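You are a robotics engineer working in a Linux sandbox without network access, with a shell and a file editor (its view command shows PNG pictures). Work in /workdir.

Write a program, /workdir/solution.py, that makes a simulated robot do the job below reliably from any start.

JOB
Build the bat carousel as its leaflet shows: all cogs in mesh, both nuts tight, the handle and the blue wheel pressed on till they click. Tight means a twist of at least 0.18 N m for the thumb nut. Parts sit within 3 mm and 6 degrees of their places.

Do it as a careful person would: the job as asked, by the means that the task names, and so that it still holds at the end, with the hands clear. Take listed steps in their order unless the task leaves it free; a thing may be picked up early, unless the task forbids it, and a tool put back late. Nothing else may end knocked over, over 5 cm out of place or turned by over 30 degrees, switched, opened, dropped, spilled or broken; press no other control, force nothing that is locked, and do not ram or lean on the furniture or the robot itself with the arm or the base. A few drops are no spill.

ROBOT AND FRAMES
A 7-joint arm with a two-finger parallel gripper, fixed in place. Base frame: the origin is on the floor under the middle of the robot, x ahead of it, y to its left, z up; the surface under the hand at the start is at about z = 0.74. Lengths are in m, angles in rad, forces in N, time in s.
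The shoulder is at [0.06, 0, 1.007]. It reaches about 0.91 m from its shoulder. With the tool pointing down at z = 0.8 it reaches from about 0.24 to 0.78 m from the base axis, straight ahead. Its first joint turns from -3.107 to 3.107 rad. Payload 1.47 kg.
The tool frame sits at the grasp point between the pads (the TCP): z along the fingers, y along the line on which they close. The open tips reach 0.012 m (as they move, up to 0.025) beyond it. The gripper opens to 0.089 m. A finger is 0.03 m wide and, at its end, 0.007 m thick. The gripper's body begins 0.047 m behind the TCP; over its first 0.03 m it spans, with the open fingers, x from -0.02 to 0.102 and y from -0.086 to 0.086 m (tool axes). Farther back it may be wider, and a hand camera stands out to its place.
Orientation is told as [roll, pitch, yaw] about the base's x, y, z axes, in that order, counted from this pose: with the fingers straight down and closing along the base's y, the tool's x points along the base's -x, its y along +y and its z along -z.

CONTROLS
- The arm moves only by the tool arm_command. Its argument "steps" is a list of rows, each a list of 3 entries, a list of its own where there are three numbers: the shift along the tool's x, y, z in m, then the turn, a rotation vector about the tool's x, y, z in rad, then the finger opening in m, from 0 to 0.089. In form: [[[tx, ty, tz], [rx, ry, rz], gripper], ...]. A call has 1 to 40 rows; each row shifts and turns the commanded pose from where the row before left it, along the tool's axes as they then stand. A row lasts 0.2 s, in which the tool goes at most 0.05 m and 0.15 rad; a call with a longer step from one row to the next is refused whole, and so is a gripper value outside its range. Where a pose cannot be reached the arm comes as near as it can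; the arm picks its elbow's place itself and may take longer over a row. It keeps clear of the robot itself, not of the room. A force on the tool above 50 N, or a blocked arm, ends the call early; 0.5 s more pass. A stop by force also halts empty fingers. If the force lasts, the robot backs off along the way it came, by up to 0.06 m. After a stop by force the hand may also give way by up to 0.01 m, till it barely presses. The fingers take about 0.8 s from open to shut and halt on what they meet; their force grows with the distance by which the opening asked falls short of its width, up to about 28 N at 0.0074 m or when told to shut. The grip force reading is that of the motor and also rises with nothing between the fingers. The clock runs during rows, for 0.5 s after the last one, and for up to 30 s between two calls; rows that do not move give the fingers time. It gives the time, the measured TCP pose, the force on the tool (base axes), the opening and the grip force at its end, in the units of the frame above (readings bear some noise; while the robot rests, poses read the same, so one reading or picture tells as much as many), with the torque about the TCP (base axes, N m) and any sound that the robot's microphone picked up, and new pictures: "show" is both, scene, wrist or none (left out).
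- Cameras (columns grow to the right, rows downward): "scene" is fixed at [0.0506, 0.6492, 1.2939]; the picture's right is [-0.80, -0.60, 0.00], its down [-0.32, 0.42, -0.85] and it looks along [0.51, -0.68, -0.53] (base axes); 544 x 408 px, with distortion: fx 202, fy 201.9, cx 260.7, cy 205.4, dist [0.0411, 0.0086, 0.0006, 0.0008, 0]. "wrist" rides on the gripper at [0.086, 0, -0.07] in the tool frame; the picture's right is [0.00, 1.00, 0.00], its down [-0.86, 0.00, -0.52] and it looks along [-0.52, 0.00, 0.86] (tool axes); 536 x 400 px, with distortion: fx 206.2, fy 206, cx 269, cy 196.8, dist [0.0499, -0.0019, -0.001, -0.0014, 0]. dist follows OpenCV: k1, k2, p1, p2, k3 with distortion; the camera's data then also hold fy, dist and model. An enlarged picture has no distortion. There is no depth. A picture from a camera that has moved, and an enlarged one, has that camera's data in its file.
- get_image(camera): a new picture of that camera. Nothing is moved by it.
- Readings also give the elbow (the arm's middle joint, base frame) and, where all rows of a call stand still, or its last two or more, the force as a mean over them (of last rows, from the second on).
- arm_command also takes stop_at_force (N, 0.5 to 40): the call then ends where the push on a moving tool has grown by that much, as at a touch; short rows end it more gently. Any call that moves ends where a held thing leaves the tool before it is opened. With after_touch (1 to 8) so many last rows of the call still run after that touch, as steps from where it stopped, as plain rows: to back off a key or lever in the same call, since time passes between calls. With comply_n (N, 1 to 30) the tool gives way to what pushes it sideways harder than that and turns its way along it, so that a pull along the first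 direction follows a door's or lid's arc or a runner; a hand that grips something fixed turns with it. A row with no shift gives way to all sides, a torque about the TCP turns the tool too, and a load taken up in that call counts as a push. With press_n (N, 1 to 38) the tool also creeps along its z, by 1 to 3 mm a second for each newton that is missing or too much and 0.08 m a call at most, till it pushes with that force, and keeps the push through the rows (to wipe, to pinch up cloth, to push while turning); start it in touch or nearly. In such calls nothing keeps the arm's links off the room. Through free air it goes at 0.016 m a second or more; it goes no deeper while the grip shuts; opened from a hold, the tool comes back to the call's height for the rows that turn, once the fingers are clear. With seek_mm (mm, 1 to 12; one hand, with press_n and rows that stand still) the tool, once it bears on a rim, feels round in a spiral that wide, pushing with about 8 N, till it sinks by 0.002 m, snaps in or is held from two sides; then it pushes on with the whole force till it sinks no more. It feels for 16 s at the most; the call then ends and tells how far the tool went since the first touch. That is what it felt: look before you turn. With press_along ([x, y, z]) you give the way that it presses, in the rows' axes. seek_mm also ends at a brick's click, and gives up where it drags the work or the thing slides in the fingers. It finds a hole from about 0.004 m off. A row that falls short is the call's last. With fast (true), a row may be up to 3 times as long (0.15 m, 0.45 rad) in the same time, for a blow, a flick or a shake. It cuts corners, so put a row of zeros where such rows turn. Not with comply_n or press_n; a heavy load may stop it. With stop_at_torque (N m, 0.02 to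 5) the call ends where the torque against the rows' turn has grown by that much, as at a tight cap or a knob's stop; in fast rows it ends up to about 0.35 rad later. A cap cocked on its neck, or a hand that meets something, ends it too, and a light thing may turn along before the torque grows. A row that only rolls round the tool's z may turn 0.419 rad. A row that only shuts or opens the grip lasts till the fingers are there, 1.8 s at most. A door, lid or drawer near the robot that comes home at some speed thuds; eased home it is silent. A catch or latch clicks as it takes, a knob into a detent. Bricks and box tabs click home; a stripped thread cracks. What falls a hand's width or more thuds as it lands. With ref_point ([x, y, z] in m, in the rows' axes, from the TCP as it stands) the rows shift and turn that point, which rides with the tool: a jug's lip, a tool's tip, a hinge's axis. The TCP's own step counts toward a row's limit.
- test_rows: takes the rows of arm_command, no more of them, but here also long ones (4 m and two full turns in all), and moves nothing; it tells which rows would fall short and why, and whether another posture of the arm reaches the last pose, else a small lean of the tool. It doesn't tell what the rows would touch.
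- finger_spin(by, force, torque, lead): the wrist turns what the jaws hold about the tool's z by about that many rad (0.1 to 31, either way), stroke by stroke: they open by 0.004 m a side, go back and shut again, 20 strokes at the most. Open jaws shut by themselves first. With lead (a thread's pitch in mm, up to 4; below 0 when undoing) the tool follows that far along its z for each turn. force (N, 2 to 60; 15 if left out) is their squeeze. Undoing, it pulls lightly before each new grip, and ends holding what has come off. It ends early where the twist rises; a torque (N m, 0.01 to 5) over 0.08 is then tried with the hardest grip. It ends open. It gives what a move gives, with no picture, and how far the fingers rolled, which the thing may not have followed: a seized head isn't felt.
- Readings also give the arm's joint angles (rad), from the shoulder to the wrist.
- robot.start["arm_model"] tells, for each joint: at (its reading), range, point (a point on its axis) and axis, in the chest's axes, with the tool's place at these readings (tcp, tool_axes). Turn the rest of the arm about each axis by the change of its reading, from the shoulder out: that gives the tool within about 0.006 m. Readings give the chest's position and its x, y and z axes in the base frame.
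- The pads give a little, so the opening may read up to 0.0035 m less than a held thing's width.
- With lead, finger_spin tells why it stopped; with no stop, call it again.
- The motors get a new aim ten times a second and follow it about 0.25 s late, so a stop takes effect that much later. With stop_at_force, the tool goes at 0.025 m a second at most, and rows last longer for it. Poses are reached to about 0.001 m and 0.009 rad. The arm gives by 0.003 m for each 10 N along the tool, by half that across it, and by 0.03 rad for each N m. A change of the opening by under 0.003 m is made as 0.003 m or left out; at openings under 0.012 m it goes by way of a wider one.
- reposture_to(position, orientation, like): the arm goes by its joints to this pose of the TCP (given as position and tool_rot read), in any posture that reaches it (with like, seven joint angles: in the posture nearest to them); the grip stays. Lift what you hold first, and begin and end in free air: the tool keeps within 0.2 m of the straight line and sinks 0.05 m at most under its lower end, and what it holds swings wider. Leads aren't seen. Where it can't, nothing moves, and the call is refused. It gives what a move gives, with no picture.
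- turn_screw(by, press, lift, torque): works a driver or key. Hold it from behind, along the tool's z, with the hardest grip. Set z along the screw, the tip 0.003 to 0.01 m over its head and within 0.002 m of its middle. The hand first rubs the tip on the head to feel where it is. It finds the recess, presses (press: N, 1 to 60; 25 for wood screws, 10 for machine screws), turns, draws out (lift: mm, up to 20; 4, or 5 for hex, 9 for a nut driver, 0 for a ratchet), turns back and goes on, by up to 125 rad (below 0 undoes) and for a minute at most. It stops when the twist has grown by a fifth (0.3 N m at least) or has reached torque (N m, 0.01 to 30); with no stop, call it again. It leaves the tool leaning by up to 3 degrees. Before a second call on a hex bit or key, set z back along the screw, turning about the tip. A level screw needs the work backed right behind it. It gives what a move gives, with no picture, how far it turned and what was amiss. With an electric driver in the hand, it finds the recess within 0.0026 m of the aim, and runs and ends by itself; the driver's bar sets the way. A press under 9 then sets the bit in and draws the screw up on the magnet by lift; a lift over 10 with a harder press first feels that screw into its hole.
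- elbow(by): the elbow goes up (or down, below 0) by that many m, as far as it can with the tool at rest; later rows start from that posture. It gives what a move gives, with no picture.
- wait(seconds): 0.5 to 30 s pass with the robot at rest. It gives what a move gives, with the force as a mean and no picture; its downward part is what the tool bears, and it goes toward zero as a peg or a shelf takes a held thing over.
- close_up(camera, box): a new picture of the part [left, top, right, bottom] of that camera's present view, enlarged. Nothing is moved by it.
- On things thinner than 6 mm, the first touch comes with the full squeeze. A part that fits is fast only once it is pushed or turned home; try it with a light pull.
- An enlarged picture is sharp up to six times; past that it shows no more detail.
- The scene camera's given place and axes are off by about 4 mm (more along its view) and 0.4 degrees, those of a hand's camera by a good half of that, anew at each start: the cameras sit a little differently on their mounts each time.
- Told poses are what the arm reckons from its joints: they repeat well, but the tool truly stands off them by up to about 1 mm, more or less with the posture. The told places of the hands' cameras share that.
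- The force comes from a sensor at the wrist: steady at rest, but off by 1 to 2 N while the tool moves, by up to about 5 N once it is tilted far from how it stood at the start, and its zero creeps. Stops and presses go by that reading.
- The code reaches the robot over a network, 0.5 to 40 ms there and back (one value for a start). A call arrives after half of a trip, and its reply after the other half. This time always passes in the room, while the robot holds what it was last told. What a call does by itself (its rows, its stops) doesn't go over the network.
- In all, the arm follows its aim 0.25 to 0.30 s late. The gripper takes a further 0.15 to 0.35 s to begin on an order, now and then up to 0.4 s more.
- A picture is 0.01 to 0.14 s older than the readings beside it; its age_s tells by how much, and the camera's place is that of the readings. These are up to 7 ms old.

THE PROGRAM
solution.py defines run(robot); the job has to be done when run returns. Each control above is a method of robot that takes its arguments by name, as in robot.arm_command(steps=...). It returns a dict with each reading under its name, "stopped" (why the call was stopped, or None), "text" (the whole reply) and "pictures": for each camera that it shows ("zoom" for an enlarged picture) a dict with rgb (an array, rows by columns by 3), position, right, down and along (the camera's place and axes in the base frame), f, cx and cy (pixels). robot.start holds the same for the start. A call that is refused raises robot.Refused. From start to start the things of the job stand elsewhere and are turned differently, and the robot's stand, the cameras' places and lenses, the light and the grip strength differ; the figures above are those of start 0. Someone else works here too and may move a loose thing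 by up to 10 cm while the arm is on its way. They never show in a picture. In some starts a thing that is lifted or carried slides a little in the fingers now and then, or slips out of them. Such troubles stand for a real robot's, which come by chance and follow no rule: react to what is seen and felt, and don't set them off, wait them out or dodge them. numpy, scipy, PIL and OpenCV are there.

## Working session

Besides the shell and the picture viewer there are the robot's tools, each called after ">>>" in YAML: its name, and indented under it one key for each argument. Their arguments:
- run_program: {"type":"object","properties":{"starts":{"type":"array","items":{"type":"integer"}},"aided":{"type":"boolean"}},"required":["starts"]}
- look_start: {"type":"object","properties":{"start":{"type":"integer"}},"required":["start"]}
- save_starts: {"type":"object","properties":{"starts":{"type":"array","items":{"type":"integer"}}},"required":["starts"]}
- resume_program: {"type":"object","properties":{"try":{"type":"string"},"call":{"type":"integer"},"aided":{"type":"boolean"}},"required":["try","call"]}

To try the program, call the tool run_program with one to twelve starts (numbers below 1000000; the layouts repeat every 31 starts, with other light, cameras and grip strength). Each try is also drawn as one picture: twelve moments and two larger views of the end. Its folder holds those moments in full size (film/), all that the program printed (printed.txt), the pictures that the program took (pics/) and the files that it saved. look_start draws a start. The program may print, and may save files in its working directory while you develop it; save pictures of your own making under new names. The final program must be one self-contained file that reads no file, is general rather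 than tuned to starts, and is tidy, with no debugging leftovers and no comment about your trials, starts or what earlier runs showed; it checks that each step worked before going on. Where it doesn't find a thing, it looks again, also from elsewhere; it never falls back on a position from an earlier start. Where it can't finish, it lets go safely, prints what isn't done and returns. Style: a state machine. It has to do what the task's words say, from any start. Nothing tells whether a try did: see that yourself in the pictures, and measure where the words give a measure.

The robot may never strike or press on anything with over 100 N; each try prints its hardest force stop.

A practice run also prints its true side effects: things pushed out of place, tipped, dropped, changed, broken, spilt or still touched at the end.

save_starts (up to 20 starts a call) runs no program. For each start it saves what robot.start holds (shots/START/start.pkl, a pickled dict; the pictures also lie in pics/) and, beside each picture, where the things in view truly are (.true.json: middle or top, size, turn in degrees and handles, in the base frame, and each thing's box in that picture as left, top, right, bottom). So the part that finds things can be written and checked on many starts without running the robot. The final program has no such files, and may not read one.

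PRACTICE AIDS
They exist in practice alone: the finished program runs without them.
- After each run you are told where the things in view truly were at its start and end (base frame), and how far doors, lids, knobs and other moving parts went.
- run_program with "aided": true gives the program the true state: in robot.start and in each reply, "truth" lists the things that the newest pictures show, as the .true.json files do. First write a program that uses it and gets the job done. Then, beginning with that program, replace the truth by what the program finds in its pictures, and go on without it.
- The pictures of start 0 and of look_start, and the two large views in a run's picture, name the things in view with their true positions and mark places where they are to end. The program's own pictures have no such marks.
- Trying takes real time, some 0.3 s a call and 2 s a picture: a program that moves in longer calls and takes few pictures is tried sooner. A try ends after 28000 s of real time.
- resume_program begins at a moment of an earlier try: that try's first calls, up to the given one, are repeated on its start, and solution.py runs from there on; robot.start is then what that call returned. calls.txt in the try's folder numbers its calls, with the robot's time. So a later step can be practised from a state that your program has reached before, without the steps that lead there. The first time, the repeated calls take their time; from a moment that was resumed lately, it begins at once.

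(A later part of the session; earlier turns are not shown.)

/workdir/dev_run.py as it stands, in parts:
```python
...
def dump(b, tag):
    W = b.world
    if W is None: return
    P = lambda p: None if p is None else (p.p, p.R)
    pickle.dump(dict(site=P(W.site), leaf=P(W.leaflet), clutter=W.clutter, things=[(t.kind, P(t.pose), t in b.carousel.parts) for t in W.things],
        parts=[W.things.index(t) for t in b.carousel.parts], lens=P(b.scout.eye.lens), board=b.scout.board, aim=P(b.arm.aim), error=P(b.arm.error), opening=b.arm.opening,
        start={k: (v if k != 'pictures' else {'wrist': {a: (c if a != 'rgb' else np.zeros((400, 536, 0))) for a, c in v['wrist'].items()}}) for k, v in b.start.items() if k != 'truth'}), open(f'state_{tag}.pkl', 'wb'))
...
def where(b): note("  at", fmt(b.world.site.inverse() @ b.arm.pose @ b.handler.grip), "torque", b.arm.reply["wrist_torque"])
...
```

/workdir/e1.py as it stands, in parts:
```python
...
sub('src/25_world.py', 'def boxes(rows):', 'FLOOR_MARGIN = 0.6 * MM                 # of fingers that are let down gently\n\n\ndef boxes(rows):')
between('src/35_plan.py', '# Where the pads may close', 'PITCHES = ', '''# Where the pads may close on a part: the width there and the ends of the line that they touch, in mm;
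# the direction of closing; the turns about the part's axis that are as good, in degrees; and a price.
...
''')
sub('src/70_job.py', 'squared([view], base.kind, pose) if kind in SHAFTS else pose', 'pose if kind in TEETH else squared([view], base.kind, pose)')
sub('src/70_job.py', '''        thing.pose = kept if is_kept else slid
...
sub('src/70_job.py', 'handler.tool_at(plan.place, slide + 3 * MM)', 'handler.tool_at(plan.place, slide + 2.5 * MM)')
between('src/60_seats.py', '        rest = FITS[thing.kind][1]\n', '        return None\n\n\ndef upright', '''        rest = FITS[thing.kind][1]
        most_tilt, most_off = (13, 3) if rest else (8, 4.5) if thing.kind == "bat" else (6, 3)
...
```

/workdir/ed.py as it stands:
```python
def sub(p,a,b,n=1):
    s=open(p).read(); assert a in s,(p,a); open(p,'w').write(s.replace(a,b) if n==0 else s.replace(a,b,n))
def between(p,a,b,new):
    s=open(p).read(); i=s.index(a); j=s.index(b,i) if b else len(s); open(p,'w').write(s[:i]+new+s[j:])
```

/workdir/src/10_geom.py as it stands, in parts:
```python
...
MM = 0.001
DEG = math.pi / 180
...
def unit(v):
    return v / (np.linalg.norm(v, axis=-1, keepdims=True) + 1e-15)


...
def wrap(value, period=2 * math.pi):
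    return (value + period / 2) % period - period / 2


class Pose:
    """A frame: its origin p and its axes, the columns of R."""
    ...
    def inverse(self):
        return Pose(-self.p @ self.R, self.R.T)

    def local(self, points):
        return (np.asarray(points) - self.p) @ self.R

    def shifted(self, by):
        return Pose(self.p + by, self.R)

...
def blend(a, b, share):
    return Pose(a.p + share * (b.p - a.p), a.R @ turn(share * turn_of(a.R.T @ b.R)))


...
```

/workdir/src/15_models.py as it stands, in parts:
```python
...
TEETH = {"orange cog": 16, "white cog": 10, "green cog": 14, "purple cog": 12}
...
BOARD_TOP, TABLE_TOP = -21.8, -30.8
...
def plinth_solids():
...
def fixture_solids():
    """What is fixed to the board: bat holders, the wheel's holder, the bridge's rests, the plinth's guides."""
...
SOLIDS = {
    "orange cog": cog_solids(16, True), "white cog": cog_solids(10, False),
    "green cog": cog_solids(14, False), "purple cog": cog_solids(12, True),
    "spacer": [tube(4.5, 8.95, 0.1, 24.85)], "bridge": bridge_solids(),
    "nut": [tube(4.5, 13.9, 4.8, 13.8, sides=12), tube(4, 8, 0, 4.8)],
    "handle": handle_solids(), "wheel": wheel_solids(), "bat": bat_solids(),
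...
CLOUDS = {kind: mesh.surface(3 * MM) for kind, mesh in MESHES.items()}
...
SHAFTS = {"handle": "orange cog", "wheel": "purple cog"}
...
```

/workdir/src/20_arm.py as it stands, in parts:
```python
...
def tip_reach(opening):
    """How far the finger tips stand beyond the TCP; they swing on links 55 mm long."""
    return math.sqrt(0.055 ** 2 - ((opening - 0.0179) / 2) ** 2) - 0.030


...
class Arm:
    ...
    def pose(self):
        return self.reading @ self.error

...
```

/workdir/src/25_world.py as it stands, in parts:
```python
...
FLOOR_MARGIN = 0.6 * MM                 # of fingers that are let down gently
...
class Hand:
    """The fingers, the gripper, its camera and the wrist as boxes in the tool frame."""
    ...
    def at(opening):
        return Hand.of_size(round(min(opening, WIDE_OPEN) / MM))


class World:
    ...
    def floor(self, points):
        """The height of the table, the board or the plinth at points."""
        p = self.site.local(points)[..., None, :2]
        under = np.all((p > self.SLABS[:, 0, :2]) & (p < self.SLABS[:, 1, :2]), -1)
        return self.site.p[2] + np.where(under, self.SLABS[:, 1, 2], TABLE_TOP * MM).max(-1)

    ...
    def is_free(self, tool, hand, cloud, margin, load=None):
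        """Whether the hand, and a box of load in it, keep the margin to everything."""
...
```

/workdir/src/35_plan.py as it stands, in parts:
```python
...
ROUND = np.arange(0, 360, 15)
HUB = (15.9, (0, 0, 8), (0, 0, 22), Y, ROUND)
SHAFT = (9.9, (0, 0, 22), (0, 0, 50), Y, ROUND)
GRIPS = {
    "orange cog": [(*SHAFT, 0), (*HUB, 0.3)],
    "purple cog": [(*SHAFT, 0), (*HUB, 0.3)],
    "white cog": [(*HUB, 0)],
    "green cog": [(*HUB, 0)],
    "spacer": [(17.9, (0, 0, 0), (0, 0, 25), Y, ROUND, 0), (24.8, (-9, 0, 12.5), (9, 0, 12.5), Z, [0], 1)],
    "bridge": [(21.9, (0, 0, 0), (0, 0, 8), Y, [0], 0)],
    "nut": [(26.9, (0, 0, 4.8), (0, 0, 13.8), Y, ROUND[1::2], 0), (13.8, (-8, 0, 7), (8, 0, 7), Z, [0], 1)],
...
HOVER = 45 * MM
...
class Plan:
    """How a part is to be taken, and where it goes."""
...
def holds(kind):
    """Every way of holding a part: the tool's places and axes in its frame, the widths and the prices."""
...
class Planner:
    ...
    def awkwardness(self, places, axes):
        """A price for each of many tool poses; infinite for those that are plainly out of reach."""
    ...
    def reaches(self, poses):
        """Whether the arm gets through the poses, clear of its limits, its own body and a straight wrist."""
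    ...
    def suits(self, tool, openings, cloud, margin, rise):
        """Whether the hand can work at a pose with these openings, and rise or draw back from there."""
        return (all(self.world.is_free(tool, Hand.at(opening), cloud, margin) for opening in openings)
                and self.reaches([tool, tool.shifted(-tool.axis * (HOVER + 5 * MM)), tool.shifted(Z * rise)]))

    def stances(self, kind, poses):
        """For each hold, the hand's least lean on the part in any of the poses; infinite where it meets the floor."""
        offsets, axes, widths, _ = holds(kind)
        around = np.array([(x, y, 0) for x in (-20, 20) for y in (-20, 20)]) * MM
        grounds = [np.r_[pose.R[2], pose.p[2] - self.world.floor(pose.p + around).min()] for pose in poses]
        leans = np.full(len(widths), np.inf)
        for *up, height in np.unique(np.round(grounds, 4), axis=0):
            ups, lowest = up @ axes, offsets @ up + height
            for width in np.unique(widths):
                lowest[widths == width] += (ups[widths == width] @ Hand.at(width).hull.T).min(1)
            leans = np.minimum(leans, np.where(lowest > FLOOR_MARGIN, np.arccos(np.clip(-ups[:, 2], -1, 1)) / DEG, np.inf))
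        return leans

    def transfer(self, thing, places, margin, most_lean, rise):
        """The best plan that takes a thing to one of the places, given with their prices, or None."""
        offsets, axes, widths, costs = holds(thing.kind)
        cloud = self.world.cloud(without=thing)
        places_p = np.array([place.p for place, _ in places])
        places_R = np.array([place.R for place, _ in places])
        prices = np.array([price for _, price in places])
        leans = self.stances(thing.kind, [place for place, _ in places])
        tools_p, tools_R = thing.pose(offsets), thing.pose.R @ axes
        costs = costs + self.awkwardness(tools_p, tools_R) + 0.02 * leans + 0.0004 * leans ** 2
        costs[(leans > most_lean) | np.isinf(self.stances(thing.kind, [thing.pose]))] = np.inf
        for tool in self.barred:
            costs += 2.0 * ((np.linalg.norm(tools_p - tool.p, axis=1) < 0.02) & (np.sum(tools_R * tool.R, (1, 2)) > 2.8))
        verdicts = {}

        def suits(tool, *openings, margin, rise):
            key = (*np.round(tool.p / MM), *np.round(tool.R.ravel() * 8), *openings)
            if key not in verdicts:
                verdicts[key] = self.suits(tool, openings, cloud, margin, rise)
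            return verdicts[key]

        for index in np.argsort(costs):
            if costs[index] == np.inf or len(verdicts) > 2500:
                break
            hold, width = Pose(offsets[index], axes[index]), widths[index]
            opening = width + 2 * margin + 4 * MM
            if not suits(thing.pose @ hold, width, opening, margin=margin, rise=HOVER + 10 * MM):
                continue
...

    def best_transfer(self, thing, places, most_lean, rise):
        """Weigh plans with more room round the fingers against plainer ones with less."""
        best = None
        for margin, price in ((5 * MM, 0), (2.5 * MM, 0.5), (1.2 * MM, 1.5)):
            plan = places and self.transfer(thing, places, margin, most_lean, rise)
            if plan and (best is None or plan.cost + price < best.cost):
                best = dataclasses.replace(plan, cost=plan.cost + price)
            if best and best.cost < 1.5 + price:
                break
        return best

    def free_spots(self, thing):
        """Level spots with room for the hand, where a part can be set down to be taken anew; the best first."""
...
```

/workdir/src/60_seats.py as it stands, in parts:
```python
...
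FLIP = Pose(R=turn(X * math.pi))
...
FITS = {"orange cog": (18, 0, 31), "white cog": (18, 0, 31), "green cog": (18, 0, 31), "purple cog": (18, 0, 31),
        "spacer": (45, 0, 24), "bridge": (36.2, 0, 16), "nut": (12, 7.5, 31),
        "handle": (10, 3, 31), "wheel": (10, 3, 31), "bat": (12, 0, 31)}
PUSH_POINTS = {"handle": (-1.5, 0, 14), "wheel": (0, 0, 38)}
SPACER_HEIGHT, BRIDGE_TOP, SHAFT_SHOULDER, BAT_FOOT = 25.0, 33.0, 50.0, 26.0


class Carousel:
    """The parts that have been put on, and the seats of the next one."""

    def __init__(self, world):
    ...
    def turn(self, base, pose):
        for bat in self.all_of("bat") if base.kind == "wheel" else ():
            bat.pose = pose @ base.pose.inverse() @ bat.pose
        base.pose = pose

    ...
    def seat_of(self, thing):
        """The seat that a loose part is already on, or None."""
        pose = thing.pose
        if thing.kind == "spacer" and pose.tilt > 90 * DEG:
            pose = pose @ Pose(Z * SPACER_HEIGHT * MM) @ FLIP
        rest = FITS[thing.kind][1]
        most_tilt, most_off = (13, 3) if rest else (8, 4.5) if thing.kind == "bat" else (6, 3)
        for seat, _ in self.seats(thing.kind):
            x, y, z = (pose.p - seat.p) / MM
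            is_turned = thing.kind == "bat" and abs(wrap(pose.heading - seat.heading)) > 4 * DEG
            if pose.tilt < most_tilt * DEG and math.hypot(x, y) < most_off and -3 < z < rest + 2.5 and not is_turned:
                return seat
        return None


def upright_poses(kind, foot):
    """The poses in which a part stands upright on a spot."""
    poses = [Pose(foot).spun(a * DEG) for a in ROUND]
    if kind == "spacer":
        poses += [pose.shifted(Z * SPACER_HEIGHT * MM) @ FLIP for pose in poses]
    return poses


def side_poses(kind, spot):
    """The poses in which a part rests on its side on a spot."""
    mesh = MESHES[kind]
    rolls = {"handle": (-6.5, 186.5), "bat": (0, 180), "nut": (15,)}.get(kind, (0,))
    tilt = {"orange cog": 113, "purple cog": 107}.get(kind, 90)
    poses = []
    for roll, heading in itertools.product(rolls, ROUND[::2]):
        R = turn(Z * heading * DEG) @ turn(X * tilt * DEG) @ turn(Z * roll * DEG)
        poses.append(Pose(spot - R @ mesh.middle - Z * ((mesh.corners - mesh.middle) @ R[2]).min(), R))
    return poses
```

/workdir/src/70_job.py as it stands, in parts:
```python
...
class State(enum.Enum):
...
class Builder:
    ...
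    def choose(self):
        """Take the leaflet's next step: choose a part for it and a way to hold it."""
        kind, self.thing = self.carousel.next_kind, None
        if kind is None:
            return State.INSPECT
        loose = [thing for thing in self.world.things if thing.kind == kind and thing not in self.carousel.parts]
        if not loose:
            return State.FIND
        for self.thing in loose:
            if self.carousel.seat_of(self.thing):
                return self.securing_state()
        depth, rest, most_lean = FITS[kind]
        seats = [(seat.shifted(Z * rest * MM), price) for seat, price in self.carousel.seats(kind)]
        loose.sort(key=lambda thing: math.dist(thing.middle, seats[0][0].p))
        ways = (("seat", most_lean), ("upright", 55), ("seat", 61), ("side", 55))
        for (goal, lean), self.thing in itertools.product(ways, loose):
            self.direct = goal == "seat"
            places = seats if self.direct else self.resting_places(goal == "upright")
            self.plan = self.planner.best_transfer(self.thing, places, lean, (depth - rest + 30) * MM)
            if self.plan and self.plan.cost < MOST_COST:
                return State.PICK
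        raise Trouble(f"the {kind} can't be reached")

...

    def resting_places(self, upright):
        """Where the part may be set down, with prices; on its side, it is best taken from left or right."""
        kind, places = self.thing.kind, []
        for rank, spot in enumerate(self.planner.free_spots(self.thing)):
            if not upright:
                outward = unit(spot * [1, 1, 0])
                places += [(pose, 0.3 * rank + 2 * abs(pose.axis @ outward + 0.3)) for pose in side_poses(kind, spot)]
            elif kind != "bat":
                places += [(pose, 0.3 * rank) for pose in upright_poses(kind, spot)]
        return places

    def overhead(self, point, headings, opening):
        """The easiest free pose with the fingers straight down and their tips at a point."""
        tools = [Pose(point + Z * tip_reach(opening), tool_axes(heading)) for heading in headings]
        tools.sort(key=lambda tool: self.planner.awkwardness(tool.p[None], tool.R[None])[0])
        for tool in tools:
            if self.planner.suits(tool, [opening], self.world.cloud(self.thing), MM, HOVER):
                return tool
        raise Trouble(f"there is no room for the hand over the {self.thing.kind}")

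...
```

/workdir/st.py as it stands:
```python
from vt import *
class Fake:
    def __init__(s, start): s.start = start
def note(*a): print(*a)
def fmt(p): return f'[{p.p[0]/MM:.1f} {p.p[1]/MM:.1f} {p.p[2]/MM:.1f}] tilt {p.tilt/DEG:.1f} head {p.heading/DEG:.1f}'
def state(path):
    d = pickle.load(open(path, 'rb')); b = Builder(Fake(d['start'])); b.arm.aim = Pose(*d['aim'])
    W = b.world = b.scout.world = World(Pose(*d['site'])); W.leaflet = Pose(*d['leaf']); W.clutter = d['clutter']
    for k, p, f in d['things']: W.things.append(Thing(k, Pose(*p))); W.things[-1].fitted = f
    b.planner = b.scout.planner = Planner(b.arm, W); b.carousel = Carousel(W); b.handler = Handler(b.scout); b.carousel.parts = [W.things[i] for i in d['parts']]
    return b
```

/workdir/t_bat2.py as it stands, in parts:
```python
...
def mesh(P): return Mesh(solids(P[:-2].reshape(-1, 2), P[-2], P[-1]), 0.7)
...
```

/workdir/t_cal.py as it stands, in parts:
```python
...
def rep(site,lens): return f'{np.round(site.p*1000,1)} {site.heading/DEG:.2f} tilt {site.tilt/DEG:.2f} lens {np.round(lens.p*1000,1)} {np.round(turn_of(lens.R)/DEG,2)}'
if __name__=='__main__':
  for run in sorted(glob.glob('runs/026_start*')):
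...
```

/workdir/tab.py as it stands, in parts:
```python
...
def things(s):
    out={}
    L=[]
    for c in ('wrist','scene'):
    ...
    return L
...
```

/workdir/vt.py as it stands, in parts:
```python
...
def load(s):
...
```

View /workdir/v/a.png

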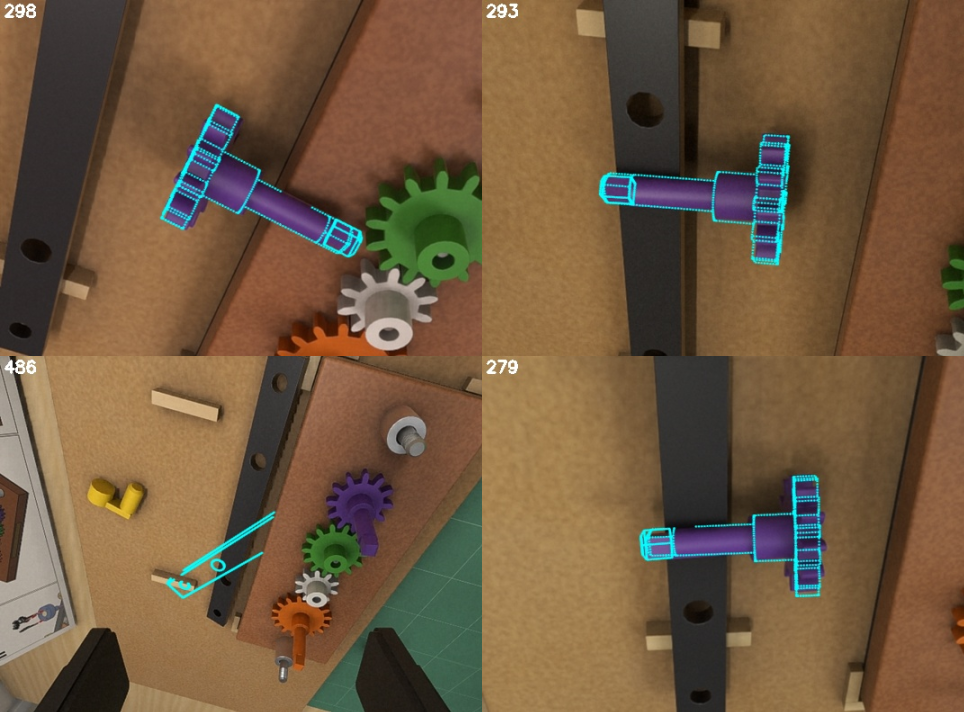

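```bash
cd /workdir && cat > t_way.py <<'E'
from st import *
b=state(sys.argv[1]); kind=b.carousel.next_kind; P=b.planner
th=b.thing=[t for t in b.world.things if t.kind==kind and t not in b.carousel.parts][-1]
print(kind, fmt(b.world.site.inverse()@th.pose), 'spots',[np.round(b.world.site.local(s)/MM) for s in P.free_spots(th)])
off,ax,w,c=holds(kind); st=P.stances(kind,[th.pose]); aw=P.awkwardness(th.pose(off),th.pose.R@ax); ok=np.isfinite(st)&np.isfinite(aw)
print(len(w),'floor ok',ok.sum())
cloud=b.world.cloud(th); idx=np.flatnonzero(ok); idx=idx[np.argsort((c+aw)[idx])][:1500]
free=[i for i in idx if P.suits(th.pose@Pose(off[i],ax[i]),[w[i],w[i]+6.4*MM],cloud,1.2*MM,0.055)]
print('free',len(free),'of',len(idx))
for g in (True,False):
    pl=b.resting_places(g); le=P.stances(kind,[p for p,_ in pl]) if pl else None; print(g,len(pl), pl and np.sort(le[free])[:3], pl and np.isfinite(le).sum())
E
for a in 23/state_0293 22/state_0298 20/state_0536 24/state_0486; do python3 t_way.py runs/027_start$a.pkl; done; python3 -c "import mujoco; print(mujoco.__version__)"
```

```text
purple cog [33.2 78.1 0.2] tilt 87.4 head 53.0 spots [array([-260.,  -10.,  -22.]), array([-280., -125.,  -31.]), array([ 160., -165.,  -31.])]
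37152 floor ok 1083
free 18 of 1083
True 72 [75. 75. 75.] 28200
False 36 [inf inf inf] 356
purple cog [4.3 80.4 -1.7] tilt 76.0 head 136.1 spots [array([-260., -125.,  -31.]), array([-240.,  -30.,  -22.]), array([-180., -165.,  -31.])]
37152 floor ok 5645
free 28 of 1500
True 72 [inf inf inf] 28200
False 36 [inf inf inf] 1762
nut [-51.5 -167.4 -16.3] tilt 180.0 head -134.4 spots [array([-240.,  -30.,  -22.]), array([-280., -125.,  -31.]), array([-220.,   50.,  -22.])]
43476 floor ok 506
free 388 of 506
True 72 [inf inf inf] 2856
False 36 [inf inf inf] 1173
bridge [2.3 69.1 -18.0] tilt 22.7 head 178.4 spots [array([-280.,  -30.,  -22.]), array([-280., -165.,  -31.]), array([-280.,   70.,  -22.])]
3326 floor ok 0
free 0 of 0
True 72 [] 66
False 36 [] 0
3.10.0
```

```bash
cd /workdir && cat >> t_way.py <<'E'
print(np.isfinite(st).sum(), np.isfinite(aw).sum())
tools=th.pose.R@ax; lean=np.degrees(np.arccos(-tools[:,2,2])); print(np.histogram(lean,bins=[0,10,20,30,45,68,180])[0], np.histogram(lean[np.isfinite(st)],bins=[0,10,20,30,45,68,180])[0])
for i in idx[:3]:
    T=th.pose@Pose(off[i],ax[i]); print(w[i], np.round(b.world.site.local(T([0,0,tip_reach(w[i])]))/MM,1), lean[i], b.world.is_free(T,Hand.at(w[i]),cloud,1.2*MM), P.reaches([T]))
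E
python3 t_way.py runs/027_start23/state_0293.pkl
```

```text
purple cog [33.2 78.1 0.2] tilt 87.4 head 53.0 spots [array([-260.,  -10.,  -22.]), array([-280., -125.,  -31.]), array([ 160., -165.,  -31.])]
37152 floor ok 1083
free 18 of 1083
True 72 [75. 75. 75.] 28200
False 36 [inf inf inf] 356
4494 1597
[  216   324   720  1606  5022 29264] [ 166  242  524 1191 2278   93]
0.0099 [ 30.5 119.5  -8.3] 6.229621282617167 False True
0.0099 [ 30.6 119.4  -7.1] 6.229621282617167 False True
0.0099 [ 30.3 119.5  -9.5] 6.229621282617167 False True
```

```bash
cd /workdir && cat > t_fall.py <<'E'
"""Offline: let parts fall in a model of the scene built from my own meshes; save the poses they come to rest in."""
from st import *
import mujoco
def hulls(solids):
    out=[]
    for s in solids:
        v=np.unique(s.reshape(-1,3).round(3),axis=0)
        if np.ptp(v,axis=0).min()>0.5: out.append(v*MM)
    return out
HULLS={k:hulls(s) for k,s in SOLIDS.items()}; HULLS['plinth']=hulls(plinth_solids()); HULLS['fix']=hulls(fixture_solids())
ASSET=''.join(f'<mesh name="{k}{i}" vertex="{" ".join("%.5f"%a for a in v.ravel())}"/>' for k,H in HULLS.items() for i,v in enumerate(H))
def quat(R): q=Rotation.from_matrix(R).as_quat(); return np.r_[q[3],q[:3]]
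def body(k,p,free=False):
    return f'<body pos="{" ".join(map(str,p.p))}" quat="{" ".join(map(str,quat(p.R)))}">'+('<freejoint/>' if free else '')+''.join(f'<geom type="mesh" mesh="{k}{i}"/>' for i in range(len(HULLS[k])))+'</body>'
def settle(W,thing,pose,vel=(0,0,0),spin=(0,0,0),T=2.0):
    S=W.site.inverse()
    xml=f'''<mujoco><option timestep="0.001" cone="elliptic"/><default><geom condim="6" friction="0.6 0.002 0.0002" solref="0.004 0.7"/></default><asset>{ASSET}</asset><worldbody>
    <geom type="plane" size="2 2 1" pos="0 0 {TABLE_TOP*MM}"/><geom type="box" size="0.33 0.15 0.0045" pos="0 0.075 {(BOARD_TOP-4.5)*MM}"/><geom type="box" size="0.12 0.045 0.005" pos="0 0 -0.018"/>'''
    xml+=body(thing.kind,S@pose,True)+body('plinth',Pose())+body('fix',Pose())+''.join(body(t.kind,S@t.pose) for t in W.things if t is not thing)+'</worldbody></mujoco>'
    m=mujoco.MjModel.from_xml_string(xml); d=mujoco.MjData(m); d.qvel[:3]=S.R@np.array(vel); d.qvel[3:6]=spin
    mujoco.mj_step(m,d,int(T/0.001))
    q=d.qpos[3:7]; return W.site@Pose(d.qpos[:3],Rotation.from_quat(np.r_[q[1:],q[0]]).as_matrix())
if __name__=='__main__':
    rng=np.random.default_rng(int(sys.argv[1])); out=[]
    files=sorted(glob.glob('runs/026_start*/state_*.pkl')); files=files[int(sys.argv[1])::2]
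    for f in files:
        b=state(f)
        try:
            if b.choose() is not State.PICK: continue
            th,pl=b.thing,b.plan; tool=th.pose@pl.hold; grip=pl.hold.inverse(); b.arm.aim=tool.shifted(Z*0.05)
            c=grip(th.mesh.corners); above=(FITS[th.kind][0]-FITS[th.kind][1]+28)*MM if b.direct else 0.022
            way=[b.arm.aim]+b.planner.way(pl.place.shifted(Z*above)@pl.hold,pl.width,th,np.array([c.min(0),c.max(0)]))
        except Trouble as e: print(f,e); continue
        for n in range(4):
            if n==0: T,v=tool.shifted(Z*rng.uniform(0.015,0.05)),Z*0.05
            else:
                u=rng.uniform(0,len(way)-1); k=int(u); T=blend(way[k],way[k+1],u-k); v=(way[k+1].p-way[k].p)/0.2
            p=settle(b.world,th,T@grip,v,rng.normal(0,1.5,3)); out.append((f,b.world.things.index(th),p.p,p.R))
    pickle.dump(out,open(f'data/falls{sys.argv[1]}.pkl','wb')); print(len(out))
E
(python3 t_fall.py 0 > /tmp/f0.txt 2>&1 &) ; time python3 t_fall.py 1; sleep 20; cat /tmp/f0.txt
```

```text
368
runs/026_start13/state_0294.pkl the nut can't be reached
368
real	1m13.516s
user	1m11.587s
sys	0m0.318s
```

```bash
cd /workdir && cp -r src src_bak1 && python3 - <<'E'
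from ed import *
between('src/35_plan.py','    def stances(self, kind, poses):','    def best_transfer(','''    def stances(self, kind, poses):
        """The hand's lean in each hold, infinite where it meets the floor: a table, and its row for each pose."""
        offsets, axes, widths, _ = holds(kind)
        around = np.array([(x, y, 0) for x in (-20, 20) for y in (-20, 20)]) * MM
        grounds = [np.r_[pose.R[2], pose.p[2] - self.world.floor(pose.p + around).min()] for pose in poses]
        grounds, rows = np.unique(np.round(grounds, 4), axis=0, return_inverse=True)
        table = []
        for *up, height in grounds:
            ups, lowest = up @ axes, offsets @ up + height
            for width in np.unique(widths):
                lowest[widths == width] += (ups[widths == width] @ Hand.at(width).hull.T).min(1)
            table.append(np.where(lowest > FLOOR_MARGIN, np.arccos(np.clip(-ups[:, 2], -1, 1)) / DEG, np.inf))
        return np.array(table), rows.ravel()

    def transfer(self, thing, places, margin, most_lean, rise):
        """The best plan that takes a thing to one of the places, given with their prices, or None."""
        offsets, axes, widths, costs = holds(thing.kind)
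        cloud = self.world.cloud(without=thing)
        places_p = np.array([place.p for place, _ in places])
        places_R = np.array([place.R for place, _ in places])
        prices = np.array([price for _, price in places])
        leans, rows = self.stances(thing.kind, [place for place, _ in places])
        leaning = np.where(leans > most_lean, np.inf, 0.02 * leans + 0.0004 * leans ** 2)
        tools_p, tools_R = thing.pose(offsets), thing.pose.R @ axes
        costs = costs + self.awkwardness(tools_p, tools_R)
        costs[np.isinf(self.stances(thing.kind, [thing.pose])[0][0])] = np.inf
        for tool in self.barred:
            is_near = np.linalg.norm(tools_p - tool.p, axis=1) < 0.02
            costs += 2.0 * (is_near & (np.sum(tools_R * tool.R, (1, 2)) > 2.8))
        hopes = costs + np.min([row + prices[rows == k].min() for k, row in enumerate(leaning)], 0)
        verdicts = {}

        def suits(tool, *openings, margin, rise):
            key = (*np.round(tool.p / MM), *np.round(tool.R.ravel() * 8), *openings)
            if key not in verdicts:
                verdicts[key] = self.suits(tool, openings, cloud, margin, rise)
            return verdicts[key]

        for index in np.argsort(hopes):
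            if hopes[index] == np.inf or len(verdicts) > 2500:
                break
            hold, width = Pose(offsets[index], axes[index]), widths[index]
            opening = width + 2 * margin + 4 * MM
            if not suits(thing.pose @ hold, width, opening, margin=margin, rise=HOVER + 10 * MM):
                continue
            extra = prices + leaning[rows, index] + self.awkwardness(places_p + places_R @ hold.p, places_R @ hold.R)
            for k in np.argsort(extra)[:np.isfinite(extra).sum()]:
                if suits(places[k][0] @ hold, width, width + 6 * MM, margin=1.5 * MM, rise=rise):
                    return Plan(hold, width, opening, places[k][0], costs[index] + extra[k])
        return None

''')
between('src/35_plan.py','GRIPS = {','    "spacer": [','''GRIPS = {
    **{kind: [(*SHAFT, 0)] * (kind in SHAFTS.values()) + [(*HUB, 0.3 * (kind in SHAFTS.values()))]
       + [(3 * teeth + 5.2, (0, 0, 0), (0, 0, 8), Y, np.arange(teeth) * 360 / teeth - 90, 2.5)]
       for kind, teeth in TEETH.items()},
''')
sub('src/35_plan.py','''    "bridge": [(21.9, (0, 0, 0), (0, 0, 8), Y, [0], 0)],''','''    "bridge": [(21.9, (x, 0, 0), (x, 0, 8), Y, [0], abs(x) / 15) for x in (0, -35, 35, -80, 80)]
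    + [(7.8, (0, -11, 4), (0, 11, 4), Z, [0], 1)],''')
between('src/60_seats.py','def side_poses(kind, spot):',None,'''def lying_poses(thing, spot, tilt):
    """The poses in which a part touches a spot with its axis at a tilt; if it is round, its same side stays up."""
    mesh, (x, y, _) = thing.mesh, thing.pose.R[2]
    roll = math.atan2(x, y) / DEG
    rolls = {"handle": (-6.5, 186.5), "bat": (0, 180), "bridge": (0, 180), "nut": [roll - wrap(roll - 15, 30)]}
    poses = []
    for roll in [roll] if tilt is None else rolls.get(thing.kind, [roll]):
        for heading in ROUND[::2]:
            R = turn(Z * heading * DEG) @ turn(X * (thing.pose.tilt if tilt is None else tilt * DEG)) @ turn(Z * roll * DEG)
            poses.append(Pose(spot - R @ mesh.middle - Z * ((mesh.corners - mesh.middle) @ R[2]).min(), R))
    return poses
''')
sub('src/60_seats.py','''    if kind == "spacer":
        poses += [pose.shifted(Z * SPACER_HEIGHT * MM) @ FLIP for pose in poses]
''','''    if kind in EITHER_WAY_UP:
        poses += [pose.shifted(Z * EITHER_WAY_UP[kind] * MM) @ FLIP for pose in poses]
''')
sub('src/60_seats.py','''        if thing.kind == "spacer" and pose.tilt > 90 * DEG:
            pose = pose @ Pose(Z * SPACER_HEIGHT * MM) @ FLIP
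''','''        if thing.kind in EITHER_WAY_UP and pose.tilt > 90 * DEG:
            pose = pose @ Pose(Z * EITHER_WAY_UP[thing.kind] * MM) @ FLIP
''')
sub('src/60_seats.py','''50.0, 26.0
''','''50.0, 26.0
EITHER_WAY_UP = {"spacer": SPACER_HEIGHT}
# Tilts from which a part that is let go falls upright, and at which it rests on its side, in degrees.
RIGHTING = {"orange cog": (40, 113), "white cog": (45, 90), "green cog": (45, 90), "purple cog": (35, 107),
            "spacer": (0, 90), "bridge": (40, 90), "nut": (25, 90), "handle": (0, 90), "wheel": (49, 90), "bat": (0, 90)}
''')
between('src/70_job.py','        ways = (("seat", most_lean)','            if self.plan and self.plan.cost','''        ways = (("seat", most_lean), ("upright", 55), ("seat", 61), ("side", 55), ("as it lies", 55))
        for (goal, lean), self.thing in itertools.product(ways, loose):
            self.direct = goal == "seat"
            places = seats if self.direct else self.resting_places(goal)
            self.plan = self.planner.best_transfer(self.thing, places, lean, (depth - rest + 30) * MM)
''')
between('src/70_job.py','    def resting_places(','    def overhead(','''    def resting_places(self, goal):
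        """Where the part may be set down, with prices; on its side, it is best taken from left or right."""
        thing, places = self.thing, []
        tipped, on_side = RIGHTING[thing.kind]
        for rank, spot in enumerate(self.planner.free_spots(thing)):
            if goal != "upright":
                outward = unit(spot * [1, 1, 0])
                poses = lying_poses(thing, spot, on_side if goal == "side" else None)
                places += [(pose, 0.3 * rank + 2 * abs(pose.axis @ outward + 0.3)) for pose in poses]
            elif thing.kind != "bat":
                places += [(pose, 0.3 * rank) for pose in upright_poses(thing.kind, spot)]
                if thing.pose.tilt > (tipped + 10) * DEG > 10 * DEG:
                    places += [(pose, 0.3 * rank + 2) for pose in lying_poses(thing, spot, tipped)]
        return [(pose.shifted(Z * fall * MM), price + 0.4 * fall) for pose, price in places for fall in (0, 6, 12)]

''')
E
cat > t_cover.py <<'E'
from t_fall import *
import warnings; warnings.simplefilter('ignore')
F=pickle.load(open('data/falls0.pkl','rb'))+pickle.load(open('data/falls1.pkl','rb'))
part,parts=map(int,sys.argv[1].split('/')); kinds=sys.argv[2].split(',') if len(sys.argv)>2 and sys.argv[2]!='all' else None
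only=[int(a) for a in sys.argv[3:]]
for n,(f,i,p,R) in enumerate(F):
    if only and n not in only or not only and n%parts!=part: continue
    b=state(f); th=b.world.things[i]; th.pose=Pose(p,R); S=b.world.site.inverse()
    if kinds and th.kind.split()[0] not in kinds: continue
    b.world.things=[t for t in b.world.things if t is th or t.kind!=th.kind or t in b.carousel.parts] if th.kind!='bat' else b.world.things
    if th.kind=='bat':
        for t in b.world.things:
            if t.kind=='bat' and t is not th and t not in b.carousel.parts: t.kind='other'; CLOUDS['other']=CLOUDS['bat']
    txt=f'{n} {th.kind} {fmt(S@th.pose)}'; t0=time.time(); res='LOOP'
    for k in range(6):
        try: s=b.choose()
        except Trouble as e: res='FAIL'; break
        if s is not State.PICK: res='ok '+s.value; break
        pl=b.plan; txt+=f' | w{pl.width/MM:.0f} c{pl.cost:.1f} {180-(th.pose@pl.hold).tilt/DEG:.0f}>{180-(pl.place@pl.hold).tilt/DEG:.0f}'
        if b.direct: res='ok'; break
        th.pose=settle(b.world,th,pl.place.shifted(Z*0.0005)); txt+=f' t{pl.place.tilt/DEG:.0f}>{th.pose.tilt/DEG:.0f}'
    print(res,txt,f'{time.time()-t0:.0f}s',flush=True)
E
(timeout 570 python3 t_cover.py 0/2 > /tmp/c0.txt 2>&1 &) ; timeout 570 python3 t_cover.py 1/2 > /tmp/c1.txt 2>&1; cat /tmp/c[01].txt | cut -d' ' -f1 | sort | uniq -c; tail -3 /tmp/c1.txt
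```

```text
     24 
     43 FAIL
      2 KeyError:
     24 LOOP
      2 Traceback
    203 ok
    return f'<body pos="{" ".join(map(str,p.p))}" quat="{" ".join(map(str,quat(p.R)))}">'+('<freejoint/>' if free else '')+''.join(f'<geom type="mesh" mesh="{k}{i}"/>' for i in range(len(HULLS[k])))+'</body>'
                                                                                                                                                                                           ~~~~~^^^
KeyError: 'other'
```

```bash
cd /workdir && sed -i "s/CLOUDS\['other'\]=CLOUDS\['bat'\]/CLOUDS['other']=CLOUDS['bat']; HULLS['other']=[]/" t_cover.py; cat /tmp/c[01].txt | grep -E "^(FAIL|LOOP)" | sort -k3,3 -k1,1 | cut -c1-190
```

```text
FAIL 108 bat [167.1 140.4 -17.8] tilt 92.0 head -20.8 0s
FAIL 109 bat [125.2 63.5 -7.6] tilt 101.2 head 17.8 0s
FAIL 110 bat [184.6 -2.7 -17.8] tilt 92.0 head 6.3 1s
FAIL 111 bat [120.6 79.7 -7.0] tilt 88.7 head -42.1 0s
FAIL 113 bat [248.5 100.7 -19.0] tilt 78.0 head -131.8 0s
FAIL 114 bat [241.1 137.5 -17.8] tilt 92.0 head -174.5 0s
FAIL 115 bat [245.1 63.4 -6.3] tilt 91.5 head -107.5 0s
FAIL 140 bat [160.0 180.7 -17.8] tilt 92.0 head 88.6 0s
FAIL 141 bat [150.8 76.4 -17.8] tilt 92.0 head -171.8 0s
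FAIL 142 bat [158.9 129.9 -17.8] tilt 92.0 head 43.8 0s
FAIL 143 bat [107.5 66.1 -17.8] tilt 92.0 head -74.6 0s
FAIL 144 bat [291.8 162.4 -17.9] tilt 92.0 head 175.9 0s
FAIL 145 bat [75.9 43.4 3.9] tilt 92.0 head -84.2 0s
FAIL 146 bat [-41.5 13.9 12.9] tilt 103.4 head 121.2 1s
FAIL 147 bat [115.1 73.0 -17.8] tilt 92.0 head 135.0 0s
FAIL 208 bat [211.0 175.2 -17.9] tilt 92.0 head 117.5 0s
FAIL 209 bat [93.0 60.8 -20.4] tilt 31.3 head -167.1 1s
FAIL 210 bat [217.4 114.9 -17.8] tilt 92.0 head -111.7 0s
FAIL 211 bat [-9.0 29.3 45.5] tilt 179.9 head 36.0 6s
FAIL 236 bat [149.4 118.1 -17.8] tilt 92.0 head 78.3 0s
FAIL 238 bat [87.0 -1.6 3.9] tilt 92.0 head 160.2 0s
FAIL 24 bat [226.0 185.9 -17.8] tilt 92.0 head 89.9 3s
FAIL 242 bat [40.4 66.7 -19.2] tilt 71.0 head 11.7 0s
FAIL 25 bat [172.3 139.2 -17.8] tilt 92.0 head 129.3 3s
FAIL 26 bat [55.1 137.2 4.0] tilt 114.7 head 13.1 1s
FAIL 27 bat [138.0 60.6 -17.8] tilt 92.0 head 14.2 1s
FAIL 52 bat [227.7 140.4 -17.8] tilt 92.0 head 12.1 1s
FAIL 53 bat [140.4 64.6 -17.8] tilt 92.0 head 26.1 1s
FAIL 54 bat [201.5 124.6 -19.0] tilt 77.5 head 38.8 0s
FAIL 55 bat [107.6 120.0 -17.8] tilt 92.0 head 141.8 0s
FAIL 77 bat [150.8 128.2 -17.8] tilt 92.0 head -25.4 0s
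FAIL 79 bat [151.8 137.6 -17.8] tilt 92.0 head 55.4 0s
FAIL 80 bat [309.2 117.4 -7.7] tilt 117.5 head -94.5 0s
FAIL 81 bat [277.5 117.4 -17.8] tilt 92.0 head 128.9 0s
FAIL 83 bat [153.3 47.7 -17.9] tilt 92.0 head -3.2 0s
FAIL 129 bridge [-9.6 65.4 -8.8] tilt 177.6 head 5.4 1s
FAIL 14 bridge [-0.6 69.6 -17.4] tilt 23.4 head 178.2 1s
FAIL 69 bridge [-14.9 70.4 -9.6] tilt 152.2 head -178.3 1s
FAIL 99 bridge [0.9 68.8 -21.8] tilt 0.0 head -179.6 1s
LOOP 161 bridge [-3.0 -38.7 16.9] tilt 137.4 head -4.4 | w22 c7.8 39>39 t137>177 | w22 c1.9 3>3 t177>180 | w22 c2.7 0>0 t180>180 | w22 c2.7 0>0 t180>180 | w22 c2.7 0>0 t180>180 | w22 c2.2 0>
LOOP 163 bridge [-4.3 93.5 -7.7] tilt 177.0 head -174.2 | w22 c1.8 3>3 t177>180 | w22 c2.7 0>0 t180>180 | w22 c2.2 0>0 t180>180 | w22 c2.7 0>0 t180>180 | w22 c2.7 0>0 t180>180 | w22 c2.2 0>0
FAIL 6 green cog [-99.1 394.5 -7.5] tilt 90.2 head 57.0 2s
LOOP 101 nut [-138.8 -12.0 -8.0] tilt 179.9 head -166.7 | w27 c3.0 0>0 t180>180 | w27 c2.1 0>0 t180>180 | w27 c2.1 0>0 t180>180 | w27 c2.1 0>0 t180>180 | w27 c2.0 0>0 t180>180 | w27 c2.0 0>0
LOOP 134 nut [103.4 30.0 13.8] tilt 179.9 head 144.0 | w27 c2.7 0>0 t180>180 | w27 c2.1 0>0 t180>180 | w27 c2.1 0>0 t180>180 | w27 c2.1 0>0 t180>180 | w27 c2.1 0>0 t180>180 | w27 c2.1 0>0 t1
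LOOP 135 nut [20.3 138.4 -8.0] tilt 180.0 head 95.2 | w27 c2.1 0>0 t180>180 | w27 c2.1 0>0 t180>180 | w27 c2.1 0>0 t180>180 | w27 c2.1 0>0 t180>180 | w27 c2.1 0>0 t180>180 | w27 c2.1 0>0 t18
LOOP 166 nut [88.0 133.0 -8.0] tilt 179.9 head -167.6 | w27 c2.5 0>0 t180>180 | w27 c2.1 0>0 t180>180 | w27 c2.1 0>0 t180>180 | w27 c2.1 0>0 t180>180 | w27 c2.1 0>0 t180>180 | w27 c2.1 0>0 t
LOOP 167 nut [147.5 29.3 -4.2] tilt 159.7 head 163.8 | w27 c1.5 5>5 t160>180 | w27 c2.1 0>0 t180>180 | w27 c2.1 0>0 t180>180 | w27 c2.1 0>0 t180>180 | w27 c2.1 0>0 t180>180 | w27 c2.1 0>0 t1
LOOP 169 nut [-24.6 91.0 -8.0] tilt 180.0 head 118.4 | w27 c2.1 0>0 t180>180 | w27 c2.1 0>0 t180>180 | w27 c2.1 0>0 t180>180 | w27 c2.1 0>0 t180>180 | w27 c2.1 0>0 t180>180 | w27 c2.1 0>0 t1
LOOP 170 nut [-82.5 -34.5 13.8] tilt 179.9 head -151.7 | w27 c2.9 0>0 t180>180 | w27 c2.1 0>0 t180>180 | w27 c2.1 0>0 t180>180 | w27 c2.1 0>0 t180>180 | w27 c2.1 0>0 t180>180 | w27 c2.1 0>0 
LOOP 172 nut [-81.8 34.2 17.4] tilt 161.5 head -134.6 | w27 c2.8 4>4 t162>180 | w27 c2.1 0>0 t180>180 | w27 c2.1 0>0 t180>180 | w27 c2.1 0>0 t180>180 | w27 c2.1 0>0 t180>180 | w27 c2.1 0>0 t
LOOP 173 nut [-97.8 33.5 13.8] tilt 179.9 head -113.2 | w27 c2.7 0>0 t180>180 | w27 c2.1 0>0 t180>180 | w27 c2.1 0>0 t180>180 | w27 c2.1 0>0 t180>180 | w27 c2.1 0>0 t180>180 | w27 c2.1 0>0 t
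LOOP 174 nut [-77.7 33.7 17.9] tilt 159.0 head -148.3 | w27 c2.4 7>7 t159>180 | w27 c2.1 0>0 t180>180 | w27 c2.1 0>0 t180>180 | w27 c2.1 0>0 t180>180 | w27 c2.1 0>0 t180>180 | w27 c2.1 0>0 t
LOOP 176 nut [-69.7 77.6 -8.0] tilt 179.9 head -93.6 | w27 c2.1 0>0 t180>180 | w27 c2.1 0>0 t180>180 | w27 c2.0 0>0 t180>180 | w27 c2.0 0>0 t180>180 | w27 c2.0 0>0 t180>180 | w27 c2.0 0>0 t1
LOOP 177 nut [-76.5 4.6 44.5] tilt 179.3 head 75.2 | w27 c3.2 1>1 t179>180 | w27 c2.0 0>0 t180>180 | w27 c2.0 0>0 t180>180 | w27 c2.0 0>0 t180>180 | w27 c2.1 0>0 t180>180 | w27 c2.1 0>0 t180
LOOP 180 nut [-104.1 37.3 13.8] tilt 179.9 head -102.8 | w27 c2.6 0>0 t180>180 | w27 c2.0 0>0 t180>180 | w27 c2.0 0>0 t180>180 | w27 c2.0 0>0 t180>180 | w27 c2.0 0>0 t180>180 | w27 c2.0 0>0 
LOOP 181 nut [-103.2 -38.1 13.8] tilt 179.9 head -38.3 | w27 c2.6 0>0 t180>180 | w27 c2.0 0>0 t180>180 | w27 c2.1 0>0 t180>180 | w27 c2.1 0>0 t180>180 | w27 c2.1 0>0 t180>180 | w27 c2.1 0>0 
LOOP 183 nut [-160.7 54.3 -8.0] tilt 179.9 head -24.7 | w27 c2.1 0>0 t180>180 | w27 c2.0 0>0 t180>180 | w27 c2.1 0>0 t180>180 | w27 c2.1 0>0 t180>180 | w27 c2.1 0>0 t180>180 | w27 c2.1 0>0 t
LOOP 19 nut [-109.3 -33.3 13.8] tilt 179.9 head 77.3 | w27 c2.6 0>0 t180>180 | w27 c2.0 0>0 t180>180 | w27 c2.0 0>0 t180>180 | w27 c2.0 0>0 t180>180 | w27 c2.0 0>0 t180>180 | w27 c2.0 0>0 t1
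LOOP 197 nut [81.0 -87.7 -12.5] tilt 155.2 head 173.7 | w27 c2.2 7>7 t155>180 | w27 c2.1 0>0 t180>180 | w27 c2.1 0>0 t180>180 | w27 c2.1 0>0 t180>180 | w27 c2.1 0>0 t180>180 | w27 c2.1 0>0 t
LOOP 199 nut [86.6 -92.6 -17.1] tilt 180.0 head 21.0 | w27 c2.4 0>0 t180>180 | w27 c2.1 0>0 t180>180 | w27 c2.1 0>0 t180>180 | w27 c2.1 0>0 t180>180 | w27 c2.1 0>0 t180>180 | w27 c2.1 0>0 t1
LOOP 227 nut [-70.9 -120.8 -17.1] tilt 179.9 head 105.4 | w27 c2.1 0>0 t180>180 | w27 c2.1 0>0 t180>180 | w27 c2.1 0>0 t180>180 | w27 c2.1 0>0 t180>180 | w27 c2.1 0>0 t180>180 | w27 c2.1 0>0
LOOP 229 nut [190.3 -172.1 -17.1] tilt 180.0 head 33.0 | w27 c2.1 0>0 t180>180 | w27 c2.0 0>0 t180>180 | w27 c2.0 0>0 t180>180 | w27 c2.0 0>0 t180>180 | w27 c2.0 0>0 t180>180 | w27 c2.0 0>0 
LOOP 43 nut [220.3 -4.4 -8.0] tilt 180.0 head 17.8 | w27 c2.1 0>0 t180>180 | w27 c2.1 0>0 t180>180 | w27 c2.1 0>0 t180>180 | w27 c2.1 0>0 t180>180 | w27 c2.1 0>0 t180>180 | w27 c2.1 0>0 t180
FAIL 124 spacer [-81.0 85.8 -12.9] tilt 90.0 head 88.6 9s
FAIL 23 wheel [33.3 -500.7 -2.0] tilt 90.0 head -117.5 192s
LOOP 50 wheel [313.5 196.6 16.1] tilt 179.9 head -32.9 | w58 c1.4 0>0 t180>180 | w58 c1.1 0>0 t180>180 | w58 c1.1 0>0 t180>180 | w58 c1.1 0>0 t180>180 | w58 c1.1 0>0 t180>180 | w58 c1.1 0>0 
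FAIL 57 white cog [21.8 89.3 -3.3] tilt 122.8 head 39.0 10s
```

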